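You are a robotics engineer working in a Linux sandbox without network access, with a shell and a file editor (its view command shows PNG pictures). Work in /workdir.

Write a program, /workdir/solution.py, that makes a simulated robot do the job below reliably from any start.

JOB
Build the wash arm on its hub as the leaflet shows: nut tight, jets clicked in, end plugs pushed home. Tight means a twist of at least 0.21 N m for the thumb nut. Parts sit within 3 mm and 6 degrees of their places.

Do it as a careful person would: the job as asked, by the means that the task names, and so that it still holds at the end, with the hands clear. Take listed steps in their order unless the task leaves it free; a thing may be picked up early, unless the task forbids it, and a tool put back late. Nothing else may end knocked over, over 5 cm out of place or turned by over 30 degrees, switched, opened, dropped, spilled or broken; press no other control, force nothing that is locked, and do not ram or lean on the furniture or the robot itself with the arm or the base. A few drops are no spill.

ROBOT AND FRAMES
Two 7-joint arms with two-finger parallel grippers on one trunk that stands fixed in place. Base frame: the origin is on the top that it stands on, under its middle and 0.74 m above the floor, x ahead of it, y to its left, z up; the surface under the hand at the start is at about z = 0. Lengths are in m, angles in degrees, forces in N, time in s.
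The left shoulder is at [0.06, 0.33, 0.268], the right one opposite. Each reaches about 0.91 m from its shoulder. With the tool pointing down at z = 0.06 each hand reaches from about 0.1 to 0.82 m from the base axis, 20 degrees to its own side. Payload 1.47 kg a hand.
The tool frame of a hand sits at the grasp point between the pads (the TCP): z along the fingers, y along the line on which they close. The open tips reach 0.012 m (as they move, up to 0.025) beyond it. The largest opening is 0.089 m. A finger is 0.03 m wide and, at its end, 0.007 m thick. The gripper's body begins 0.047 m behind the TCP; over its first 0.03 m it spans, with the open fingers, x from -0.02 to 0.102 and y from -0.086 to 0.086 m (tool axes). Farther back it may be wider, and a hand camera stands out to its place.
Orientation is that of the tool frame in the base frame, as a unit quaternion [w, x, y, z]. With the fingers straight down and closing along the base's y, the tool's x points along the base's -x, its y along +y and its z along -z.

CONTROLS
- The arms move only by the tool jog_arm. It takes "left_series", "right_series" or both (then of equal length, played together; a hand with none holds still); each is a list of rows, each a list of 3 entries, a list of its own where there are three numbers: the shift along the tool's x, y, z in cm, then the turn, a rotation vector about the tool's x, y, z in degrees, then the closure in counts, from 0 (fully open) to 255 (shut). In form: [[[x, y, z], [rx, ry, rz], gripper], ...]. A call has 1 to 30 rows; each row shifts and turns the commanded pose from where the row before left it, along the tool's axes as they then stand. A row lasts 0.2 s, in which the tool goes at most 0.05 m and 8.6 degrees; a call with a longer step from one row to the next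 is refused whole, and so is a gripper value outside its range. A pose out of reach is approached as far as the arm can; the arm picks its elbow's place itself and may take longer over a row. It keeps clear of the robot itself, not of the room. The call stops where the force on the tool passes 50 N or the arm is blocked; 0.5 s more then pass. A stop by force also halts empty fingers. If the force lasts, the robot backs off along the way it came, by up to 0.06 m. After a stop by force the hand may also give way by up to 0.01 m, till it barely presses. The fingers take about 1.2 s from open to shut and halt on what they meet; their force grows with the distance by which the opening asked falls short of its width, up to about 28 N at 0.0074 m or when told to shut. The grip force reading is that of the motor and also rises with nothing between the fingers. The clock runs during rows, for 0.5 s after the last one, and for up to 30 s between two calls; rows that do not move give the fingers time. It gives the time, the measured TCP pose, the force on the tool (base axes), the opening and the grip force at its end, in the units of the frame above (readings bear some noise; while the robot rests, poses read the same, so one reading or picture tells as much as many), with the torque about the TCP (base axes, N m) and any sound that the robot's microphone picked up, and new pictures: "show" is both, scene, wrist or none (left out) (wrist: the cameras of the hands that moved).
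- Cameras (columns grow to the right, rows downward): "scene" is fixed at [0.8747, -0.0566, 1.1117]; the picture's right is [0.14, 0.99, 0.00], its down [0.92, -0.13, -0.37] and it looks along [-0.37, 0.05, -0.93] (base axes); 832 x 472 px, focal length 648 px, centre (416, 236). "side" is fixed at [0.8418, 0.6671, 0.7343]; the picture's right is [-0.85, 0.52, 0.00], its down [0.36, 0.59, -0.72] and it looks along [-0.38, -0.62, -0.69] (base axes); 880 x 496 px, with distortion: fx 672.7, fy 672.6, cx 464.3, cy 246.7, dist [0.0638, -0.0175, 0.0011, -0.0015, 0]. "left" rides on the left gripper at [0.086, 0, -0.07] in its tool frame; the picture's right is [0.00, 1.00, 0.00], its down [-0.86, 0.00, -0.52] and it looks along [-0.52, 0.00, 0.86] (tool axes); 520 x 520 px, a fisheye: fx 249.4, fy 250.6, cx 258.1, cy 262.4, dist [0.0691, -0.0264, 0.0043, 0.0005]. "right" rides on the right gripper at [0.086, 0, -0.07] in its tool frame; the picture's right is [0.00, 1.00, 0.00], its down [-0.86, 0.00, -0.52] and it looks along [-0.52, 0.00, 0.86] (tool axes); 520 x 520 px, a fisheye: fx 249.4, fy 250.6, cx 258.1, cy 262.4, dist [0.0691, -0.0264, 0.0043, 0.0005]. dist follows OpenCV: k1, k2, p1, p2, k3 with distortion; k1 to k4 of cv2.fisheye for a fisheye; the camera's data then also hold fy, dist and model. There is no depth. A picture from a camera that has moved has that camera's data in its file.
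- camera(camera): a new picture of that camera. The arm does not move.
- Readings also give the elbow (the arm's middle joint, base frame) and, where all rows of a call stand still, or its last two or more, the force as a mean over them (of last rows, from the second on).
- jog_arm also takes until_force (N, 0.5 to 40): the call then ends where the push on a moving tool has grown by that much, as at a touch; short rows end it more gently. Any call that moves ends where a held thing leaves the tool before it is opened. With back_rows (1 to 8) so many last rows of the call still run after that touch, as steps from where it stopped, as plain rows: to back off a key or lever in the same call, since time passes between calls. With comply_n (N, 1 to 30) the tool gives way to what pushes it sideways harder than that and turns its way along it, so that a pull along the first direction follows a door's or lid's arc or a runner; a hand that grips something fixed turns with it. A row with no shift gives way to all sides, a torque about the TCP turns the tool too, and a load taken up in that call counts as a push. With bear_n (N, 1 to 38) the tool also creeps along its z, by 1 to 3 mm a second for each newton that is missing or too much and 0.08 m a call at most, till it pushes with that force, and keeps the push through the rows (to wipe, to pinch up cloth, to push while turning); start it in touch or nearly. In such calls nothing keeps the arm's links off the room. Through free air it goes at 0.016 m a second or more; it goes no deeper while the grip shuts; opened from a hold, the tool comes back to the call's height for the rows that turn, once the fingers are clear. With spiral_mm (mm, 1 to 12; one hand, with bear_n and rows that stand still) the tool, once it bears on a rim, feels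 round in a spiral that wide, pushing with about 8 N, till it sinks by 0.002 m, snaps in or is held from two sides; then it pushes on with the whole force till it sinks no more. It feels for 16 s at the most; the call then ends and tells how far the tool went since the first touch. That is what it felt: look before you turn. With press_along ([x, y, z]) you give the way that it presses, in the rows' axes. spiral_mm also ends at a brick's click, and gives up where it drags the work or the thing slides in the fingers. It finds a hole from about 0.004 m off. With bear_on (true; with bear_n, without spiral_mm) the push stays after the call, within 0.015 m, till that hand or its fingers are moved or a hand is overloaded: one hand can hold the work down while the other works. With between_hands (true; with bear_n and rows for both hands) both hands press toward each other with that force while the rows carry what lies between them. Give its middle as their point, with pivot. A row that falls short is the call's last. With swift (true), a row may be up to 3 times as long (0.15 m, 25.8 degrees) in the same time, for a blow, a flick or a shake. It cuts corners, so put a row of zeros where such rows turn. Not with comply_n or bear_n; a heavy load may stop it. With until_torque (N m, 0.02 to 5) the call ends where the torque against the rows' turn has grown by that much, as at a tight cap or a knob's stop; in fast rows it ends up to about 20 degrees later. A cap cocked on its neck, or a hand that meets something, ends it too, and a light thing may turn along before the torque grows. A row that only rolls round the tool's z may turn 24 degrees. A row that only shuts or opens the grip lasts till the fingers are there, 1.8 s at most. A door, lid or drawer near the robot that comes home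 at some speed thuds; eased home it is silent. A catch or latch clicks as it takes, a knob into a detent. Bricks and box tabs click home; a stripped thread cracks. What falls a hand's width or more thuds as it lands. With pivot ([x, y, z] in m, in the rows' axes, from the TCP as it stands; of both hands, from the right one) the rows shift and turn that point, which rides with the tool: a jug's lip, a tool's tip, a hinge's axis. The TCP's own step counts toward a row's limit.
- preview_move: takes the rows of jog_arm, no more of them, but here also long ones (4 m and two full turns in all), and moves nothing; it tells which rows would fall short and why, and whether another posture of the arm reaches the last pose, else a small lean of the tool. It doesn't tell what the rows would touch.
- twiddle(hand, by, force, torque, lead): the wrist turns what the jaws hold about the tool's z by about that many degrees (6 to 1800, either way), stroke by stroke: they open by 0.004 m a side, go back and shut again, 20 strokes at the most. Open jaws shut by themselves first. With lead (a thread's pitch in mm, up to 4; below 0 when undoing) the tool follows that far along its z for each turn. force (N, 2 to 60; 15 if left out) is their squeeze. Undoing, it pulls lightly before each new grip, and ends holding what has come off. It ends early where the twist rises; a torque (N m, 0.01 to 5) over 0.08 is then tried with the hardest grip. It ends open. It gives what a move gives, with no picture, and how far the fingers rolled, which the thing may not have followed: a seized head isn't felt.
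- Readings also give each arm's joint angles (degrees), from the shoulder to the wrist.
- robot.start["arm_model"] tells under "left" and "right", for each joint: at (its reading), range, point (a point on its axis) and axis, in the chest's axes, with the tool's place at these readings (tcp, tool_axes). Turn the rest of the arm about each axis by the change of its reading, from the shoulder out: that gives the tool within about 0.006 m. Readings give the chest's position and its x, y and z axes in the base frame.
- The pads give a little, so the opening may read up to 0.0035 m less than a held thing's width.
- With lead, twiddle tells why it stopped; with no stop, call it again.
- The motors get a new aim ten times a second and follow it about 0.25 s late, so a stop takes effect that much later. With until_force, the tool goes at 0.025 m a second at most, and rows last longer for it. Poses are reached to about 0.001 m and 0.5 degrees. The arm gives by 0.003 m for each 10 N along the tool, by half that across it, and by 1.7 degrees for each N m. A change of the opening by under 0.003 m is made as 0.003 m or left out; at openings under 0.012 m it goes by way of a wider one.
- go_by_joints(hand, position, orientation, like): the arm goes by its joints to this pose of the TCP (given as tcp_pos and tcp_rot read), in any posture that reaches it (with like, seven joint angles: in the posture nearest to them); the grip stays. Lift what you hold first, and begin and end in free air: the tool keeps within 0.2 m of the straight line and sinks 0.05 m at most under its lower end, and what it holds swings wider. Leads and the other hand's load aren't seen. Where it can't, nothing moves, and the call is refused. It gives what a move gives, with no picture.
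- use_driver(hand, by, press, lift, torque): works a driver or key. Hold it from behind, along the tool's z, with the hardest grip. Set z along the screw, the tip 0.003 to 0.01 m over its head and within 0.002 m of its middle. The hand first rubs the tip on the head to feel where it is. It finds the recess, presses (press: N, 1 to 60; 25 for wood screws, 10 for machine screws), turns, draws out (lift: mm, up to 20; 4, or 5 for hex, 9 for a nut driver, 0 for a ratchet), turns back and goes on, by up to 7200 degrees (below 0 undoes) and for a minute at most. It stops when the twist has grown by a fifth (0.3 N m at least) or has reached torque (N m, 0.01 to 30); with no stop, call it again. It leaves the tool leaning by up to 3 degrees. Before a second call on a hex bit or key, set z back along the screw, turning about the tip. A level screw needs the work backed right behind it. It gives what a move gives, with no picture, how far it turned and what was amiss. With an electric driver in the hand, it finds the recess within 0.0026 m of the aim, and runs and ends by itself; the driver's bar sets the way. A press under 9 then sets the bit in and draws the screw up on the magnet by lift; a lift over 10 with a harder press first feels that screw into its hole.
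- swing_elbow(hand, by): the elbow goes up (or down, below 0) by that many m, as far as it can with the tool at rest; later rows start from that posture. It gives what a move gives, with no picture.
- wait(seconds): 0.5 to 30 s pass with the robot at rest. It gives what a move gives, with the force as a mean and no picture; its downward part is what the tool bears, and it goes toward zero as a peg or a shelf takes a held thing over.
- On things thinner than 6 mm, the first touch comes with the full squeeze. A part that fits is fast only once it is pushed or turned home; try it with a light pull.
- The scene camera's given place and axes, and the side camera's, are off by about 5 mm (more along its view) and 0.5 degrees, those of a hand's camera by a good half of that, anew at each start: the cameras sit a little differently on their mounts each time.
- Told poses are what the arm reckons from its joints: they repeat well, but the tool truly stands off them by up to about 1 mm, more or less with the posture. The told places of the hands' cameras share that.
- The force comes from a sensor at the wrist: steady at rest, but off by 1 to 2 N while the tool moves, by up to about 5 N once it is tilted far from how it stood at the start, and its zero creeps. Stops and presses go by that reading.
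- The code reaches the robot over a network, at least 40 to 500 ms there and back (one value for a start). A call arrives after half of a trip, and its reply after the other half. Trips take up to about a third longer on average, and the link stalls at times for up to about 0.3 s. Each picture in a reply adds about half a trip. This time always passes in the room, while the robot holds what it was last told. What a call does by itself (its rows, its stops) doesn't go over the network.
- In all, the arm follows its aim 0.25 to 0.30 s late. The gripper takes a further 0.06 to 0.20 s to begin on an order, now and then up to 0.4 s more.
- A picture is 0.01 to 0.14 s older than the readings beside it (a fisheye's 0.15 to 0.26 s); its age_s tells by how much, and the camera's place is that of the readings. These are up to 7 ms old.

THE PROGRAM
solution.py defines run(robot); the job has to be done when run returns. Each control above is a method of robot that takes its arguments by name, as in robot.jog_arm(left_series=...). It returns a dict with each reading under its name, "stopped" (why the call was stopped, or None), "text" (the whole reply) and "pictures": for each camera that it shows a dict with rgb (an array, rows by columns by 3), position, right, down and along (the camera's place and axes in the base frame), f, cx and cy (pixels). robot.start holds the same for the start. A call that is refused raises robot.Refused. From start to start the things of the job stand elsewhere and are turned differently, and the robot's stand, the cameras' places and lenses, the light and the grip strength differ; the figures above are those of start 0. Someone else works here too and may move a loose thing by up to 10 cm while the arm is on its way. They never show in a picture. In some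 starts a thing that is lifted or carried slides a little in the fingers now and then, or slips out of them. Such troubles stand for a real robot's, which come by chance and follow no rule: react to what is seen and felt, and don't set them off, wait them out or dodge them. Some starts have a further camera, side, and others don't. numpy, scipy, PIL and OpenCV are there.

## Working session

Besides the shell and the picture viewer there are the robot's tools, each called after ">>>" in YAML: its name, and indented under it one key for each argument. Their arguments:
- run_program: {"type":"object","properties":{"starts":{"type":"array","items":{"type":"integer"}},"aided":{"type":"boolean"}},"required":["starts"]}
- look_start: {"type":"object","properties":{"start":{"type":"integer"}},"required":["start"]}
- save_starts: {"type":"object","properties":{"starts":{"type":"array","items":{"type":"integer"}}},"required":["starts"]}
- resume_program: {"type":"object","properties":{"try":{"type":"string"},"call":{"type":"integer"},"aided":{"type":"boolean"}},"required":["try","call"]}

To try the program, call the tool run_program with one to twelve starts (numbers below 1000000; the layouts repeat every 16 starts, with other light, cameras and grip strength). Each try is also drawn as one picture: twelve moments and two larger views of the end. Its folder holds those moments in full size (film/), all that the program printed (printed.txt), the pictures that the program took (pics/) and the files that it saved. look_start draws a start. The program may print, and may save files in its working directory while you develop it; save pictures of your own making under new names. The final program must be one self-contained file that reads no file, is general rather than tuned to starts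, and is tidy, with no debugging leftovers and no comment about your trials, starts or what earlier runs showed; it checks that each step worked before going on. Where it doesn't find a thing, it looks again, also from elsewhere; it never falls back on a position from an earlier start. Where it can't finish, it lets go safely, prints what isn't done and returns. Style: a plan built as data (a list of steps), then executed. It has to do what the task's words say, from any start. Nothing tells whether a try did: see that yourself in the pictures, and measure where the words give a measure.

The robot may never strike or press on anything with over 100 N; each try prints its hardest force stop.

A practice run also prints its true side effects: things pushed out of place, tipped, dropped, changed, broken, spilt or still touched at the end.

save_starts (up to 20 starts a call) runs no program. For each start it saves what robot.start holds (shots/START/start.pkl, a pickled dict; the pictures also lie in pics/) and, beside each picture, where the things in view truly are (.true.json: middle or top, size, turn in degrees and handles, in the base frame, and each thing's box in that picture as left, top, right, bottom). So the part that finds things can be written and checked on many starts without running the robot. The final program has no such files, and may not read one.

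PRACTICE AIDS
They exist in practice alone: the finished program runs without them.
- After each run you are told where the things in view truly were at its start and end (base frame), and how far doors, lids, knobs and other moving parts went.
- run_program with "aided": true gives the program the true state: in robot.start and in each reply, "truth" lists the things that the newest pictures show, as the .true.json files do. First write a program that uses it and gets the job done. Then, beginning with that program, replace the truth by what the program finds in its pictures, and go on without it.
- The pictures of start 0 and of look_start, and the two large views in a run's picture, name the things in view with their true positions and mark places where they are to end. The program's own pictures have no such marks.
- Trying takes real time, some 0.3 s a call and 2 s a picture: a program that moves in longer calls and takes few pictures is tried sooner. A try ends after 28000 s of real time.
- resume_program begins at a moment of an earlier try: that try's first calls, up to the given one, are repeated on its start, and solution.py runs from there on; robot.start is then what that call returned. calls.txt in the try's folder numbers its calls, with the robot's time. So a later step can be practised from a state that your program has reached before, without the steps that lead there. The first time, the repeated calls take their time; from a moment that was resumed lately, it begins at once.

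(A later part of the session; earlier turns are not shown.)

>>> run_program:
  starts: [3009,3013,3016,3017,3020,3022,3031,3039,3027,3034]
  aided: false

```text
start 3009: the program ran to its end; ended at 1360 s after 605 calls; force stops 0; side effects: none; picture: runs/045_start3009/film.png
truly, at the start (base frame, m): wash arm hub middle [0.515, -0.067, 0.047], turned 101.0 degrees; bearing ring middle [0.46, 0.175, 0.023], turned 90.0 degrees; wash arm middle [0.558, -0.404, 0.026], turned -87.0 degrees; end plug middle [0.4, 0.195, 0.029], turned -90.0 degrees; end plug middle [0.4, 0.265, 0.029], turned 90.0 degrees; brass spacer middle [0.488, 0.225, 0.022], turned 6.0 degrees; blue jet middle [0.565, 0.23, 0.021], turned 90.0 degrees; blue jet middle [0.611, 0.201, 0.008], turned 116.0 degrees; red jet middle [0.552, 0.132, 0.008], turned 59.0 degrees; blue jet middle [0.61, 0.296, 0.008], turned -128.0 degrees; blue jet middle [0.565, 0.28, 0.021], turned 90.0 degrees; red jet middle [0.515, 0.18, 0.021], turned 90.0 degrees; thumb nut middle [0.46, 0.285, 0.027], turned 90.0 degrees; wash arm leaflet middle [0.203, -0.02, 0.133], turned 95.0 degrees; green drying board middle [0.48, 0.23, 0.013], turned 90.0 degrees; glass holder middle [0.26, 0.497, 0.035], turned 90.0 degrees
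truly, at the end (base frame, m): wash arm hub middle [0.515, -0.067, 0.047], turned 100.0 degrees; bearing ring middle [0.515, -0.066, 0.035], turned 89.0 degrees; wash arm middle [0.514, -0.066, 0.055], turned -31.0 degrees; end plug middle [0.374, 0.019, 0.055], turned 149.0 degrees; end plug middle [0.655, -0.152, 0.055], turned -31.0 degrees; brass spacer middle [0.515, -0.067, 0.076], turned 5.0 degrees; blue jet middle [0.555, -0.091, 0.069], turned 74.0 degrees; blue jet middle [0.439, -0.02, 0.069], turned -39.0 degrees; red jet middle [0.404, 0.001, 0.069], turned -113.0 degrees; blue jet middle [0.59, -0.113, 0.069], turned -25.0 degrees; blue jet middle [0.474, -0.041, 0.069], turned 89.0 degrees; red jet middle [0.625, -0.134, 0.069], turned 71.0 degrees; thumb nut middle [0.515, -0.067, 0.088], turned 77.0 degrees
The wash arm is built.

start 3013: the program ran to its end; ended at 1452 s after 620 calls; force stops 0; side effects: none; picture: runs/045_start3013/film.png
truly, at the start (base frame, m): wash arm hub middle [0.451, -0.071, 0.047], turned 14.0 degrees; bearing ring middle [0.46, 0.175, 0.023], turned 90.0 degrees; wash arm middle [0.595, -0.41, 0.026], turned -137.0 degrees; end plug middle [0.407, 0.147, 0.029], turned 6.0 degrees; end plug middle [0.401, 0.284, 0.028], turned 69.0 degrees; brass spacer middle [0.46, 0.23, 0.022], turned 90.0 degrees; blue jet middle [0.565, 0.28, 0.021], turned 131.0 degrees; blue jet middle [0.54, 0.127, 0.008], turned 59.0 degrees; red jet middle [0.671, 0.143, 0.008], turned 5.0 degrees; blue jet middle [0.515, 0.28, 0.021], turned 90.0 degrees; blue jet middle [0.613, 0.281, 0.008], turned 144.0 degrees; red jet middle [0.606, 0.194, 0.008], turned 71.0 degrees; thumb nut middle [0.46, 0.285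, 0.027], turned 90.0 degrees; green drying board middle [0.48, 0.23, 0.013], turned 90.0 degrees; blue saucer middle [0.38, 0.5, 0.018], turned 90.0 degrees; wash arm leaflet middle [0.205, -0.008, 0.133], turned 90.0 degrees
truly, at the end (base frame, m): wash arm hub middle [0.451, -0.071, 0.047], turned 14.0 degrees; bearing ring middle [0.451, -0.071, 0.035], turned 88.0 degrees; wash arm middle [0.451, -0.071, 0.055], turned -62.0 degrees; end plug middle [0.528, -0.217, 0.055], turned -62.0 degrees; end plug middle [0.374, 0.075, 0.055], turned 118.0 degrees; brass spacer middle [0.451, -0.071, 0.076], turned 50.0 degrees; blue jet middle [0.474, -0.113, 0.069], turned 85.0 degrees; blue jet middle [0.409, 0.008, 0.069], turned -28.0 degrees; red jet middle [0.512, -0.186, 0.069], turned -106.0 degrees; blue jet middle [0.429, -0.028, 0.069], turned 26.0 degrees; blue jet middle [0.493, -0.149, 0.069], turned -134.0 degrees; red jet middle [0.39, 0.044, 0.069], turned 65.0 degrees; thumb nut middle [0.451, -0.071, 0.088], turned 38.0 degrees
The wash arm is built.

start 3016: the program ran to its end; ended at 1737 s after 761 calls; force stops 0; side effects: none; picture: runs/045_start3016/film.png
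truly, at the start (base frame, m): wash arm hub middle [0.493, -0.096, 0.047], turned 93.0 degrees; bearing ring middle [0.46, 0.175, 0.023], turned 90.0 degrees; wash arm middle [0.536, -0.409, 0.026], turned -72.0 degrees; end plug middle [0.4, 0.195, 0.029], turned -90.0 degrees; end plug middle [0.4, 0.265, 0.029], turned 90.0 degrees; brass spacer middle [0.441, 0.285, 0.022], turned 98.0 degrees; blue jet middle [0.509, 0.33, 0.008], turned 94.0 degrees; blue jet middle [0.548, 0.128, 0.008], turned 173.0 degrees; red jet middle [0.404, 0.089, 0.008], turned 102.0 degrees; blue jet middle [0.546, 0.325, 0.008], turned -176.0 degrees; blue jet middle [0.606, 0.272, 0.008], turned -105.0 degrees; red jet middle [0.607, 0.16, 0.008], turned 30.0 degrees; thumb nut middle [0.351, 0.315, 0.012], turned 42.0 degrees; wash arm leaflet middle [0.2, 0.011, 0.133], turned 99.0 degrees; green drying board middle [0.48, 0.23, 0.013], turned 90.0 degrees; glass holder middle [0.26, 0.497, 0.035], turned 90.0 degrees
truly, at the end (base frame, m): wash arm hub middle [0.493, -0.095, 0.047], turned 93.0 degrees; bearing ring middle [0.492, -0.095, 0.035], turned 92.0 degrees; wash arm middle [0.493, -0.095, 0.055], turned -48.0 degrees; end plug middle [0.382, 0.028, 0.055], turned 132.0 degrees; end plug middle [0.603, -0.218, 0.055], turned -48.0 degrees; brass spacer middle [0.493, -0.095, 0.076], turned 97.0 degrees; blue jet middle [0.525, -0.131, 0.069], turned 59.0 degrees; blue jet middle [0.552, -0.161, 0.069], turned -167.0 degrees; red jet middle [0.58, -0.192, 0.069], turned -164.0 degrees; blue jet middle [0.433, -0.029, 0.069], turned -142.0 degrees; blue jet middle [0.461, -0.06, 0.069], turned -176.0 degrees; red jet middle [0.406, 0.001, 0.069], turned -146.0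 degrees; thumb nut middle [0.493, -0.095, 0.088], turned -69.0 degrees
Could not look the wash arm over: an end plug still stands out.
The wash arm is built.

start 3017: the program ran to its end; ended at 1443 s after 612 calls; force stops 0; side effects: none; picture: runs/045_start3017/film.png
truly, at the start (base frame, m): wash arm hub middle [0.496, -0.073, 0.047], turned -5.0 degrees; bearing ring middle [0.46, 0.175, 0.023], turned 90.0 degrees; wash arm middle [0.438, -0.368, 0.026], turned -33.0 degrees; end plug middle [0.4, 0.195, 0.029], turned -90.0 degrees; end plug middle [0.4, 0.265, 0.029], turned 90.0 degrees; brass spacer middle [0.46, 0.23, 0.022], turned 90.0 degrees; blue jet middle [0.565, 0.23, 0.021], turned 90.0 degrees; blue jet middle [0.445, 0.328, 0.008], turned 0.0 degrees; red jet middle [0.565, 0.18, 0.021], turned 90.0 degrees; blue jet middle [0.515, 0.28, 0.021], turned 90.0 degrees; blue jet middle [0.36, 0.32, 0.008], turned 102.0 degrees; red jet middle [0.515, 0.18, 0.021], turned 90.0 degrees; thumb nut middle [0.491, 0.333, 0.015], turned -162.0 degrees; wash arm leaflet middle [0.175, -0.002, 0.133], turned 93.0 degrees; green drying board middle [0.48, 0.23, 0.013], turned 90.0 degrees; blue saucer middle [0.38, 0.5, 0.018], turned 90.0 degrees
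truly, at the end (base frame, m): wash arm hub middle [0.497, -0.075, 0.047], turned -5.0 degrees; bearing ring middle [0.497, -0.075, 0.035], turned 88.0 degrees; wash arm middle [0.497, -0.074, 0.055], turned -42.0 degrees; end plug middle [0.375, 0.037, 0.055], turned 138.0 degrees; end plug middle [0.619, -0.186, 0.055], turned -42.0 degrees; brass spacer middle [0.498, -0.075, 0.076], turned 90.0 degrees; blue jet middle [0.533, -0.107, 0.069], turned 50.0 degrees; blue jet middle [0.563, -0.134, 0.069], turned 48.0 degrees; red jet middle [0.401, 0.013, 0.069], turned 46.0 degrees; blue jet middle [0.462, -0.042, 0.069], turned 26.0 degrees; blue jet middle [0.432, -0.014, 0.069], turned -107.0 degrees; red jet middle [0.593, -0.162, 0.069], turned 59.0 degrees; thumb nut middle [0.497, -0.075, 0.088], turned 18.0 degrees
The wash arm is built.

start 3020: the program ran to its end; ended at 1786 s after 738 calls; force stops 0; side effects: none; picture: runs/045_start3020/film.png
truly, at the start (base frame, m): wash arm hub middle [0.432, -0.05, 0.047], turned -136.0 degrees; bearing ring middle [0.462, 0.133, 0.014], turned 71.0 degrees; wash arm middle [0.536, -0.403, 0.026], turned -78.0 degrees; end plug middle [0.4, 0.195, 0.029], turned -90.0 degrees; end plug middle [0.4, 0.265, 0.029], turned 90.0 degrees; brass spacer middle [0.402, 0.324, 0.013], turned 12.0 degrees; blue jet middle [0.589, 0.327, 0.008], turned 36.0 degrees; blue jet middle [0.515, 0.23, 0.021], turned 90.0 degrees; red jet middle [0.607, 0.179, 0.008], turned 6.0 degrees; blue jet middle [0.488, 0.333, 0.008], turned -77.0 degrees; blue jet middle [0.565, 0.28, 0.021], turned 90.0 degrees; red jet middle [0.53, 0.132, 0.008], turned 165.0 degrees; thumb nut middle [0.46, 0.285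, 0.027], turned 90.0 degrees; green drying board middle [0.48, 0.23, 0.013], turned 90.0 degrees; wash arm leaflet middle [0.187, 0.016, 0.133], turned 92.0 degrees; blue saucer middle [0.38, 0.5, 0.018], turned 90.0 degrees
truly, at the end (base frame, m): wash arm hub middle [0.432, -0.05, 0.047], turned -136.0 degrees; bearing ring middle [0.432, -0.05, 0.035], turned -22.0 degrees; wash arm middle [0.433, -0.05, 0.055], turned -70.0 degrees; end plug middle [0.49, -0.205, 0.055], turned -70.0 degrees; end plug middle [0.375, 0.105, 0.055], turned 110.0 degrees; brass spacer middle [0.432, -0.049, 0.076], turned 52.0 degrees; blue jet middle [0.464, -0.133, 0.069], turned -105.0 degrees; blue jet middle [0.449, -0.095, 0.069], turned 19.0 degrees; red jet middle [0.478, -0.172, 0.069], turned -118.0 degrees; blue jet middle [0.402, 0.034, 0.069], turned -6.0 degrees; blue jet middle [0.416, -0.005, 0.069], turned 22.0 degrees; red jet middle [0.387, 0.072, 0.069], turned 70.0 degrees; thumb nut middle [0.432, -0.05, 0.088], turned 33.0 degrees
Could not fit the bearing ring: no hand can get there.
Could not fit the brass spacer: no hand can get there.
Could not fit the inner jet on the second side: no hand can get there.
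Could not fit the middle jet on the first side: no hand can get there.
The wash arm is built.

start 3022: the program ran to its end; ended at 1453 s after 610 calls; force stops 0; side effects: none; picture: runs/045_start3022/film.png
truly, at the start (base frame, m): wash arm hub middle [0.425, -0.048, 0.047], turned 21.0 degrees; bearing ring middle [0.46, 0.175, 0.023], turned 90.0 degrees; wash arm middle [0.505, -0.376, 0.026], turned 161.0 degrees; end plug middle [0.4, 0.195, 0.029], turned -90.0 degrees; end plug middle [0.4, 0.265, 0.029], turned 90.0 degrees; brass spacer middle [0.494, 0.273, 0.022], turned -158.0 degrees; blue jet middle [0.565, 0.23, 0.021], turned 90.0 degrees; blue jet middle [0.515, 0.23, 0.021], turned 90.0 degrees; red jet middle [0.508, 0.127, 0.008], turned 158.0 degrees; blue jet middle [0.503, 0.333, 0.008], turned -126.0 degrees; blue jet middle [0.565, 0.28, 0.021], turned 90.0 degrees; red jet middle [0.515, 0.18, 0.021], turned 90.0 degrees; thumb nut middle [0.441, 0.334, 0.015], turned -179.0 degrees; wash arm leaflet middle [0.159, -0.009, 0.133], turned 91.0 degrees; green drying board middle [0.48, 0.23, 0.013], turned 90.0 degrees; yellow drying board middle [0.466, -0.347, 0.008], turned 91.0 degrees
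truly, at the end (base frame, m): wash arm hub middle [0.425, -0.048, 0.047], turned 21.0 degrees; bearing ring middle [0.425, -0.048, 0.035], turned 88.0 degrees; wash arm middle [0.425, -0.048, 0.055], turned 127.0 degrees; end plug middle [0.523, -0.181, 0.055], turned -53.0 degrees; end plug middle [0.327, 0.085, 0.055], turned 127.0 degrees; brass spacer middle [0.425, -0.048, 0.076], turned -158.0 degrees; blue jet middle [0.478, -0.119, 0.069], turned 39.0 degrees; blue jet middle [0.397, -0.009, 0.069], turned 32.0 degrees; red jet middle [0.348, 0.057, 0.069], turned -147.0 degrees; blue jet middle [0.372, 0.024, 0.069], turned -151.0 degrees; blue jet middle [0.454, -0.086, 0.069], turned 38.0 degrees; red jet middle [0.503, -0.152, 0.069], turned 26.0 degrees; thumb nut middle [0.425, -0.048, 0.088], turned 4.0 degrees
The wash arm is built.

start 3031: the program ran to its end; ended at 746 s after 224 calls; force stops 0; side effects: none; picture: runs/045_start3031/film.png
truly, at the start (base frame, m): wash arm hub middle [0.462, 0.073, 0.047], turned -141.0 degrees; bearing ring middle [0.46, 0.275, 0.023], turned 90.0 degrees; wash arm middle [0.406, -0.283, 0.026], turned 116.0 degrees; end plug middle [0.4, 0.295, 0.029], turned -90.0 degrees; end plug middle [0.4, 0.365, 0.029], turned 90.0 degrees; brass spacer middle [0.603, 0.359, 0.014], turned 141.0 degrees; blue jet middle [0.511, 0.229, 0.008], turned 143.0 degrees; blue jet middle [0.515, 0.33, 0.021], turned 90.0 degrees; red jet middle [0.563, 0.236, 0.008], turned -4.0 degrees; blue jet middle [0.368, 0.427, 0.008], turned 73.0 degrees; blue jet middle [0.612, 0.425, 0.008], turned 6.0 degrees; red jet middle [0.515, 0.28, 0.021], turned 90.0 degrees; thumb nut middle [0.481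, 0.458, 0.009], turned -131.0 degrees; yellow drying board middle [0.476, -0.269, 0.008], turned 99.0 degrees; green drying board middle [0.48, 0.33, 0.013], turned 90.0 degrees; blue saucer middle [0.38, 0.6, 0.018], turned 90.0 degrees
truly, at the end (base frame, m): wash arm hub middle [0.462, 0.073, 0.047], turned -141.0 degrees; bearing ring middle [0.462, 0.073, 0.035], turned 90.0 degrees; wash arm middle [0.462, 0.073, 0.055], turned 180.0 degrees; end plug middle [0.4, 0.295, 0.029], turned -90.0 degrees; end plug middle [0.4, 0.365, 0.029], turned 90.0 degrees; brass spacer middle [0.575, 0.071, 0.004], turned 67.0 degrees; blue jet middle [0.511, 0.229, 0.008], turned 143.0 degrees; blue jet middle [0.515, 0.33, 0.021], turned 90.0 degrees; red jet middle [0.563, 0.236, 0.008], turned -4.0 degrees; blue jet middle [0.368, 0.427, 0.008], turned 73.0 degrees; blue jet middle [0.612, 0.425, 0.008], turned 6.0 degrees; red jet middle [0.515, 0.28, 0.021], turned 90.0 degrees; thumb nut middle [0.481, 0.458, 0.009], turned -131.0 degrees
Could not fit the brass spacer: no hand can get there.
Could not fit the brass spacer: the spacer is not where it was.
Could not fit the brass spacer: the spacer is not where it was.
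Could not fit the brass spacer: the spacer is not where it was.
Could not fit the brass spacer: the spacer is not where it was.
Could not fit the brass spacer: the spacer is not where it was.
Could not fit the brass spacer: the spacer is not where it was.
Could not fit the brass spacer: the spacer is not where it was.
Not done: fit the brass spacer; fit the thumb nut; tighten the thumb nut; fit the inner jet on the first side; fit the inner jet on the second side; fit the middle jet on the first side; fit the middle jet on the second side; fit the outer jet on the first side; fit the outer jet on the second side; click in the inner jet on the first side; click in the inner jet on the second side; click in the middle jet on the first side; click in the middle jet on the second side; click in the outer jet on the first side; click in the outer jet on the second side; fit the first end plug; fit the second end plug; push both end plugs home; look the wash arm over

start 3039: the program ran to its end; ended at 2242 s after 800 calls; force stops 0; side effects: none; picture: runs/045_start3039/film.png
truly, at the start (base frame, m): wash arm hub middle [0.403, -0.489, 0.047], turned -143.0 degrees; bearing ring middle [0.562, -0.277, 0.013], turned 89.0 degrees; wash arm middle [0.481, -0.78, 0.025], turned -132.0 degrees; end plug middle [0.359, -0.291, 0.029], turned 85.0 degrees; end plug middle [0.344, -0.173, 0.029], turned 178.0 degrees; brass spacer middle [0.54, -0.23, 0.022], turned 89.0 degrees; blue jet middle [0.3, -0.225, 0.008], turned -19.0 degrees; blue jet middle [0.393, -0.118, 0.008], turned 0.0 degrees; red jet middle [0.515, -0.27, 0.021], turned 90.0 degrees; blue jet middle [0.465, -0.17, 0.021], turned 90.0 degrees; blue jet middle [0.515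, -0.17, 0.021], turned 90.0 degrees; red jet middle [0.509, -0.322, 0.008], turned 26.0 degrees; thumb nut middle [0.328, -0.122, 0.013], turned -176.0 degrees; blue saucer middle [0.33, 0.05, 0.018], turned 90.0 degrees; green drying board middle [0.43, -0.22, 0.013], turned 90.0 degrees; red napkin middle [0.482, 0.227, 0.028], its own corners [[0.503, 0.197, 0.001], [0.484, 0.351, 0.001], [0.386, 0.163, 0.027], [0.468, 0.078, 0.009]], 21% lying open
truly, at the end (base frame, m): wash arm hub middle [0.403, -0.488, 0.047], turned -142.0 degrees; bearing ring middle [0.403, -0.488, 0.035], turned 9.0 degrees; wash arm middle [0.403, -0.488, 0.055], turned -75.0 degrees; end plug middle [0.447, -0.647, 0.055], turned -75.0 degrees; end plug middle [0.359, -0.329, 0.055], turned 105.0 degrees; brass spacer middle [0.403, -0.488, 0.076], turned 48.0 degrees; blue jet middle [0.427, -0.574, 0.069], turned -141.0 degrees; blue jet middle [0.379, -0.402, 0.069], turned 16.0 degrees; red jet middle [0.437, -0.613, 0.069], turned 13.0 degrees; blue jet middle [0.416, -0.534, 0.069], turned 15.0 degrees; blue jet middle [0.39, -0.442, 0.069], turned -30.0 degrees; red jet middle [0.368, -0.363, 0.069], turned -21.0 degrees; thumb nut middle [0.403, -0.488, 0.088], turned 134.0 degrees
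Could not fit the first end plug: the plug slipped out of the fingers.
Could not fit the first end plug: the plug slipped out of the fingers.
The wash arm is built.

start 3027: the program ran to its end; ended at 2091 s after 801 calls; force stops 0; side effects: none; picture: runs/045_start3027/film.png
truly, at the start (base frame, m): wash arm hub middle [0.442, -0.501, 0.047], turned 78.0 degrees; bearing ring middle [0.416, -0.3, 0.023], turned -156.0 degrees; wash arm middle [0.485, -0.86, 0.025], turned 80.0 degrees; end plug middle [0.35, -0.255, 0.029], turned -90.0 degrees; end plug middle [0.35, -0.185, 0.029], turned 90.0 degrees; brass spacer middle [0.471, -0.312, 0.015], turned -76.0 degrees; blue jet middle [0.515, -0.22, 0.021], turned 90.0 degrees; blue jet middle [0.465, -0.22, 0.021], turned 90.0 degrees; red jet middle [0.557, -0.294, 0.011], turned -77.0 degrees; blue jet middle [0.559, -0.15, 0.008], turned 66.0 degrees; blue jet middle [0.515, -0.17, 0.021], turned 90.0 degrees; red jet middle [0.528, -0.319, 0.008], turned -76.0 degrees; thumb nut middle [0.37, -0.122, 0.013], turned 73.0 degrees; blue saucer middle [0.33, 0.05, 0.018], turned 90.0 degrees; red napkin middle [0.482, 0.227, 0.028], its own corners [[0.503, 0.197, 0.001], [0.484, 0.351, 0.001], [0.386, 0.163, 0.027], [0.468, 0.078, 0.009]], 21% lying open; green drying board middle [0.43, -0.22, 0.013], turned 90.0 degrees
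truly, at the end (base frame, m): wash arm hub middle [0.442, -0.501, 0.047], turned 78.0 degrees; bearing ring middle [0.442, -0.501, 0.035], turned -155.0 degrees; wash arm middle [0.442, -0.501, 0.055], turned -96.0 degrees; end plug middle [0.459, -0.337, 0.055], turned 84.0 degrees; end plug middle [0.425, -0.665, 0.055], turned -96.0 degrees; brass spacer middle [0.442, -0.501, 0.076], turned 89.0 degrees; blue jet middle [0.437, -0.549, 0.069], turned 174.0 degrees; blue jet middle [0.451, -0.412, 0.069], turned 173.0 degrees; red jet middle [0.428, -0.63, 0.069], turned 16.0 degrees; blue jet middle [0.433, -0.589, 0.069], turned -168.0 degrees; blue jet middle [0.447, -0.453, 0.069], turned 173.0 degrees; red jet middle [0.455, -0.371, 0.069], turned -171.0 degrees; thumb nut middle [0.442, -0.501, 0.088], turned 8.0 degrees
Could not fit the outer jet on the second side: the outer jet on the second side does not go in.
Could not fit the first end plug: the plug slipped out of the fingers.
The wash arm is built.

start 3034: the program ran to its end; ended at 1752 s after 676 calls; force stops 0; side effects: none; picture: runs/045_start3034/film.png
truly, at the start (base frame, m): wash arm hub middle [0.483, -0.496, 0.047], turned 92.0 degrees; bearing ring middle [0.41, -0.223, 0.023], turned 167.0 degrees; wash arm middle [0.398, -0.766, 0.025], turned 43.0 degrees; end plug middle [0.344, -0.243, 0.029], turned -18.0 degrees; end plug middle [0.35, -0.185, 0.029], turned 90.0 degrees; brass spacer middle [0.473, -0.127, 0.014], turned 54.0 degrees; blue jet middle [0.558, -0.214, 0.008], turned 160.0 degrees; blue jet middle [0.408, -0.314, 0.008], turned 1.0 degrees; red jet middle [0.515, -0.27, 0.021], turned 90.0 degrees; blue jet middle [0.465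, -0.17, 0.021], turned 90.0 degrees; blue jet middle [0.302, -0.122, 0.008], turned -146.0 degrees; red jet middle [0.465, -0.27, 0.021], turned 90.0 degrees; thumb nut middle [0.41, -0.165, 0.027], turned 90.0 degrees; blue saucer middle [0.33, 0.05, 0.018], turned 90.0 degrees; glass holder middle [0.21, 0.047, 0.035], turned 90.0 degrees; white serving board middle [0.235, 0.05, 0.005], turned 90.0 degrees
truly, at the end (base frame, m): wash arm hub middle [0.484, -0.496, 0.047], turned 92.0 degrees; bearing ring middle [0.483, -0.496, 0.035], turned 106.0 degrees; wash arm middle [0.484, -0.496, 0.055], turned -85.0 degrees; end plug middle [0.47, -0.331, 0.055], turned 95.0 degrees; end plug middle [0.497, -0.66, 0.055], turned -85.0 degrees; brass spacer middle [0.483, -0.495, 0.076], turned 97.0 degrees; blue jet middle [0.491, -0.584, 0.069], turned -5.0 degrees; blue jet middle [0.487, -0.544, 0.069], turned -19.0 degrees; red jet middle [0.494, -0.625, 0.069], turned -85.0 degrees; blue jet middle [0.48, -0.448, 0.069], turned -174.0 degrees; blue jet middle [0.476, -0.407, 0.069], turned -81.0 degrees; red jet middle [0.473, -0.366, 0.069], turned -159.0 degrees; thumb nut middle [0.484, -0.496, 0.088], turned 53.0 degrees
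Could not fit the bearing ring: no hand can get there.
Could not fit the outer jet on the second side: the red jet slipped out of the fingers.
The wash arm is built.
```

```bash
cd /workdir; ls runs/045_start3031 runs/045_start3031/pics | head -120; sed -n 60,230p runs/045_start3031/calls.txt | cut -c1-170
```

```text
runs/045_start3031:
calls.txt
film
film.png
pics
printed.txt
solution.py

runs/045_start3031/pics:
000_left.json
000_left.png
000_right.json
000_right.png
000_scene.json
000_scene.png
000_side.json
000_side.png
004_right.json
004_right.png
006_right.json
006_right.png
009_right.json
009_right.png
014_left.json
014_left.png
017_left.json
017_left.png
020_left.json
020_left.png
022_scene.json
022_scene.png
026_left.json
026_left.png
027_left.json
027_left.png
030_left.json
030_left.png
031_left.json
031_left.png
036_left.json
036_left.png
037_left.json
037_left.png
045_left.json
045_left.png
046_left.json
046_left.png
054_left.json
054_left.png
056_left.json
056_left.png
064_right.json
064_right.png
065_right.json
065_right.png
072_right.json
072_right.png
073_right.json
073_right.png
078_right.json
078_right.png
082_right.json
082_right.png
087_right.json
087_right.png
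089_right.json
089_right.png
097_left.json
097_left.png
098_left.json
098_left.png
106_left.json
106_left.png
107_left.json
107_left.png
120_left.json
120_left.png
122_left.json
122_left.png
126_left.json
126_left.png
127_left.json
127_left.png
132_left.json
132_left.png
135_left.json
135_left.png
136_left.json
136_left.png
140_left.json
140_left.png
141_left.json
141_left.png
143_left.json
143_left.png
144_left.json
144_left.png
146_left.json
146_left.png
147_left.json
147_left.png
150_left.json
150_left.png
151_left.json
151_left.png
156_scene.json
156_scene.png
157_scene.json
157_scene.png
161_right.json
161_right.png
162_right.json
162_right.png
168_left.json
168_left.png
169_left.json
169_left.png
171_left.json
171_left.png
172_left.json
60 191.3 s jog_arm
61 192.8 s jog_arm
62 194.2 s jog_arm
63 196.1 s jog_arm
64 197.5 s jog_arm
65 199.0 s jog_arm
66 200.4 s jog_arm
67 203.3 s jog_arm
68 204.8 s jog_arm
69 206.7 s jog_arm
70 208.9 s jog_arm
71 212.8 s go_by_joints
72 214.4 s go_by_joints
73 216.1 s go_by_joints
74 219.0 s jog_arm
75 222.0 s go_by_joints
76 223.9 s go_by_joints
77 226.2 s jog_arm
78 228.5 s jog_arm
79 229.9 s jog_arm
80 250.9 s jog_arm
81 251.9 s jog_arm
82 253.9 s go_by_joints
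83 256.5 s go_by_joints
84 258.4 s go_by_joints
85 260.1 s jog_arm
86 269.3 s jog_arm
87 281.0 s jog_arm
88 283.7 s jog_arm
89 285.4 s jog_arm
90 287.6 s jog_arm
91 291.0 s go_by_joints
92 293.5 s go_by_joints
93 295.5 s jog_arm
94 298.6 s jog_arm
95 300.1 s jog_arm
96 301.7 s jog_arm
97 303.6 s jog_arm
98 305.6 s jog_arm
99 321.1 s jog_arm
100 323.0 s go_by_joints
101 324.5 s jog_arm
102 328.5 s jog_arm
103 341.0 s jog_arm
104 342.3 s jog_arm
105 344.2 s go_by_joints
106 345.7 s jog_arm
107 350.9 s jog_arm
108 353.1 s go_by_joints
109 354.6 s jog_arm
110 356.8 s jog_arm
111 358.2 s jog_arm
112 364.9 s go_by_joints
113 366.4 s jog_arm
114 368.7 s jog_arm
115 373.3 s go_by_joints
116 374.7 s jog_arm
117 377.0 s jog_arm
118 381.2 s go_by_joints
119 382.6 s jog_arm
120 384.9 s jog_arm
121 387.8 s go_by_joints
122 389.3 s jog_arm
123 391.6 s jog_arm
124 393.0 s jog_arm
125 399.7 s go_by_joints
126 401.3 s go_by_joints
127 403.2 s go_by_joints
128 403.5 s camera
129 419.9 s camera
130 427.0 s jog_arm
131 429.0 s go_by_joints
132 431.0 s go_by_joints
133 432.5 s jog_arm
134 434.7 s jog_arm
135 439.6 s go_by_joints
136 442.3 s go_by_joints
137 445.1 s go_by_joints
138 446.9 s go_by_joints
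139 448.3 s jog_arm
140 450.6 s jog_arm
141 452.7 s go_by_joints
142 454.2 s jog_arm
143 456.4 s jog_arm
144 480.4 s go_by_joints
145 481.8 s jog_arm
146 484.1 s jog_arm
147 485.5 s jog_arm
148 492.0 s go_by_joints
149 493.5 s jog_arm
150 495.7 s jog_arm
151 499.4 s go_by_joints
152 500.9 s jog_arm
153 503.1 s jog_arm
154 507.5 s go_by_joints
155 509.8 s jog_arm
156 512.1 s jog_arm
157 514.8 s go_by_joints
158 516.3 s jog_arm
159 518.5 s jog_arm
160 520.0 s jog_arm
161 525.9 s go_by_joints
162 527.4 s jog_arm
163 529.6 s jog_arm
164 533.6 s go_by_joints
165 535.1 s jog_arm
166 537.3 s jog_arm
167 541.9 s go_by_joints
168 544.3 s jog_arm
169 546.5 s jog_arm
170 549.5 s go_by_joints
171 551.0 s jog_arm
172 553.2 s jog_arm
173 554.6 s jog_arm
174 560.6 s go_by_joints
175 563.1 s go_by_joints
176 564.9 s go_by_joints
177 568.6 s go_by_joints
178 570.1 s jog_arm
179 572.5 s go_by_joints
180 574.0 s jog_arm
181 576.4 s go_by_joints
182 577.8 s jog_arm
183 581.0 s go_by_joints
184 614.6 s go_by_joints
185 616.1 s jog_arm
186 618.5 s go_by_joints
187 620.0 s jog_arm
188 622.4 s go_by_joints
189 623.9 s jog_arm
190 627.1 s go_by_joints
191 639.6 s camera
192 646.3 s go_by_joints
193 648.4 s go_by_joints
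194 649.9 s jog_arm
195 652.1 s jog_arm
196 656.9 s go_by_joints
197 659.0 s go_by_joints
198 660.9 s go_by_joints
199 662.7 s go_by_joints
200 664.1 s jog_arm
201 666.4 s jog_arm
202 668.5 s go_by_joints
203 670.0 s jog_arm
204 672.2 s jog_arm
205 694.5 s go_by_joints
206 696.8 s jog_arm
207 699.0 s jog_arm
208 700.5 s jog_arm
209 707.0 s go_by_joints
210 708.5 s jog_arm
211 710.8 s jog_arm
212 714.8 s go_by_joints
213 716.3 s jog_arm
214 718.5 s jog_arm
215 722.9 s go_by_joints
216 725.2 s jog_arm
217 727.5 s jog_arm
218 730.3 s go_by_joints
219 731.8 s jog_arm
220 734.0 s jog_arm
221 735.5 s jog_arm
222 742.6 s go_by_joints
223 744.4 s go_by_joints
224 746.3 s go_by_joints
```

View /workdir/runs/045_start3031/film.png

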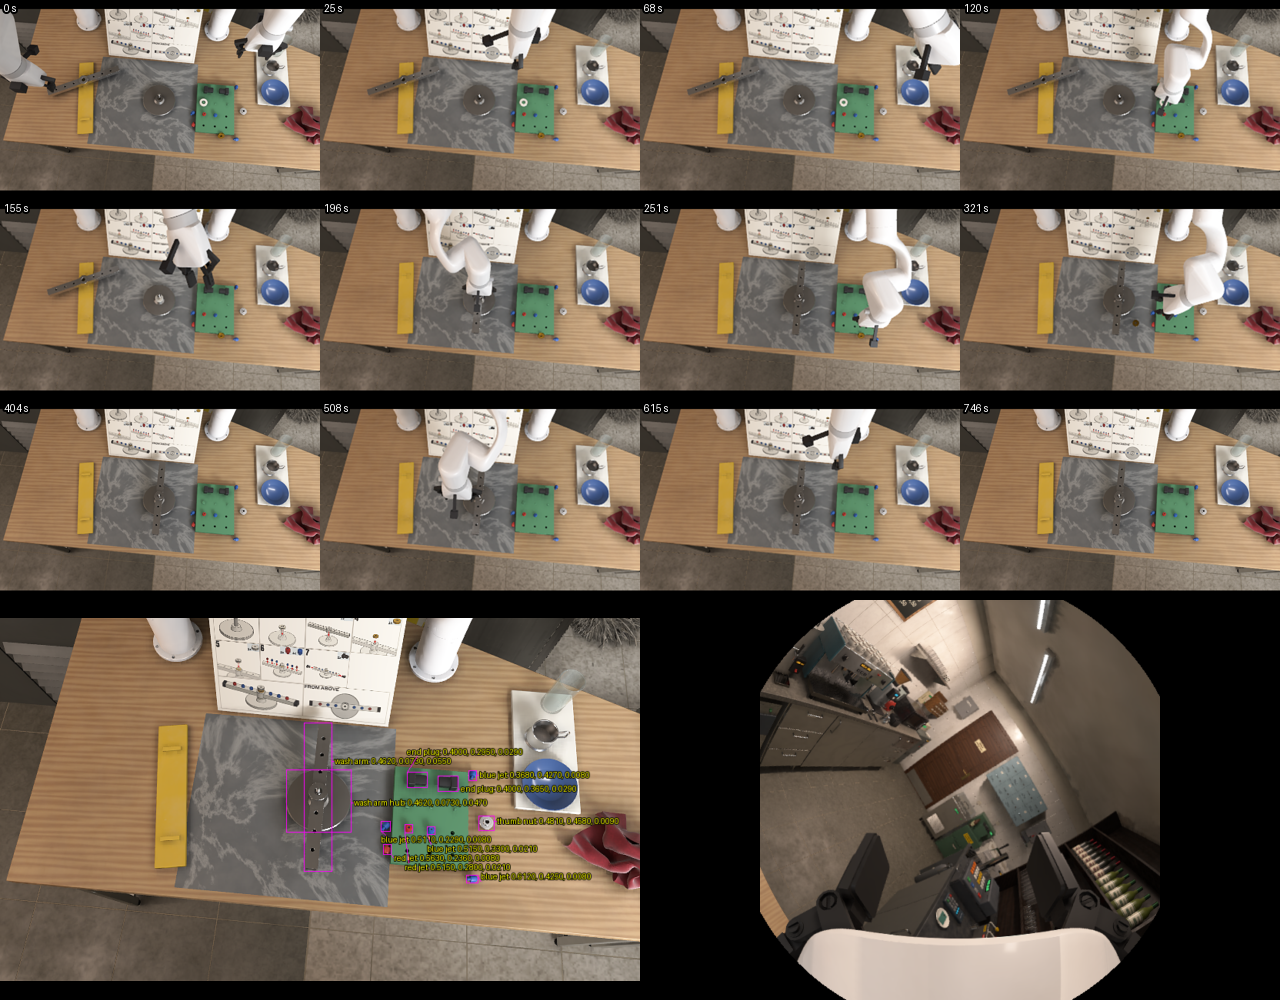

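```bash
cd /workdir; cat dev/pics.py; ls runs/045_start3031/pics/*.png | sed 's/.*\///' | tr '\n' ' '; python3 dev/pics.py 045_start3031 97 151
```

```text
import json,glob,os,sys
from PIL import Image, ImageDraw
run,a,b=sys.argv[1],int(sys.argv[2]),int(sys.argv[3]); S=int(sys.argv[4]) if len(sys.argv)>4 else 330
n=lambda f:int(os.path.basename(f).split('_')[0])
sel=[f for f in sorted(glob.glob(f'runs/{run}/pics/*.json'),key=n) if a<=n(f)<=b]
ims=[]
for f in sel:
    d=json.load(open(f)); print(os.path.basename(f),[round(x,3) for x in d['position']],[round(x,2) for x in d['along']])
    p=f[:-5]+'.png'
    if not os.path.exists(p): p=f[:-5]+'.jpg'
    im=Image.open(p).convert('RGB').resize((S,S)); ImageDraw.Draw(im).text((4,4),os.path.basename(f),fill='yellow'); ims.append(im)
c=1320//S
W=Image.new('RGB',(S*c,S*((len(ims)+c-1)//c)))
for i,im in enumerate(ims): W.paste(im,(S*(i%c),S*(i//c)))
W.save('tmp/v.png')
000_left.png 000_right.png 000_scene.png 000_side.png 004_right.png 006_right.png 009_right.png 014_left.png 017_left.png 020_left.png 022_scene.png 026_left.png 027_left.png 030_left.png 031_left.png 036_left.png 037_left.png 045_left.png 046_left.png 054_left.png 056_left.png 064_right.png 065_right.png 072_right.png 073_right.png 078_right.png 082_right.png 087_right.png 089_right.png 097_left.png 098_left.png 106_left.png 107_left.png 120_left.png 122_left.png 126_left.png 127_left.png 132_left.png 135_left.png 136_left.png 140_left.png 141_left.png 143_left.png 144_left.png 146_left.png 147_left.png 150_left.png 151_left.png 156_scene.png 157_scene.png 161_right.png 162_right.png 168_left.png 169_left.png 171_left.png 172_left.png 175_left.png 176_left.png 179_left.png 180_left.png 182_left.png 183_left.png 186_left.png 187_left.png 189_left.png 190_left.png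 193_left.png 194_left.png 196_left.png 198_left.png 200_left.png 201_left.png 203_left.png 204_left.png 211_right.png 213_right.png 215_right.png 219_left.png 221_left.png 223_left.png 225_scene.png 228_right.png 229_right.png 234_left.png 235_left.png 237_left.png 238_left.png 241_left.png 242_left.png 245_left.png 246_left.png 248_left.png 249_left.png 251_left.png 252_left.png 254_left.png 256_left.png 097_left.json [0.609, 0.308, 0.221] [-0.52, -0.0, -0.86]
098_left.json [0.659, 0.358, 0.17] [-0.52, -0.0, -0.86]
106_left.json [0.731, 0.412, 0.171] [-0.83, -0.03, -0.56]
107_left.json [0.744, 0.364, 0.091] [-0.83, -0.03, -0.56]
120_left.json [0.564, 0.121, 0.166] [-0.0, 0.02, -1.0]
122_left.json [0.513, 0.205, 0.247] [-0.0, 0.02, -1.0]
126_left.json [0.619, 0.13, 0.209] [-0.09, 0.51, -0.86]
127_left.json [0.578, 0.072, 0.132] [-0.09, 0.51, -0.86]
132_left.json [0.665, 0.159, 0.183] [-0.67, 0.35, -0.66]
135_left.json [0.584, 0.121, 0.22] [-0.52, 0.0, -0.86]
136_left.json [0.633, 0.071, 0.17] [-0.52, 0.0, -0.86]
140_left.json [0.584, 0.022, 0.28] [-0.52, -0.0, -0.86]
141_left.json [0.634, 0.072, 0.23] [-0.52, -0.0, -0.86]
143_left.json [0.606, 0.082, 0.28] [-0.52, 0.0, -0.86]
144_left.json [0.657, 0.132, 0.23] [-0.52, 0.0, -0.86]
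146_left.json [0.607, 0.002, 0.28] [-0.52, -0.0, -0.86]
147_left.json [0.657, -0.048, 0.23] [-0.52, -0.0, -0.86]
150_left.json [0.581, 0.021, 0.22] [-0.52, -0.0, -0.86]
151_left.json [0.631, 0.071, 0.171] [-0.52, -0.0, -0.86]
```

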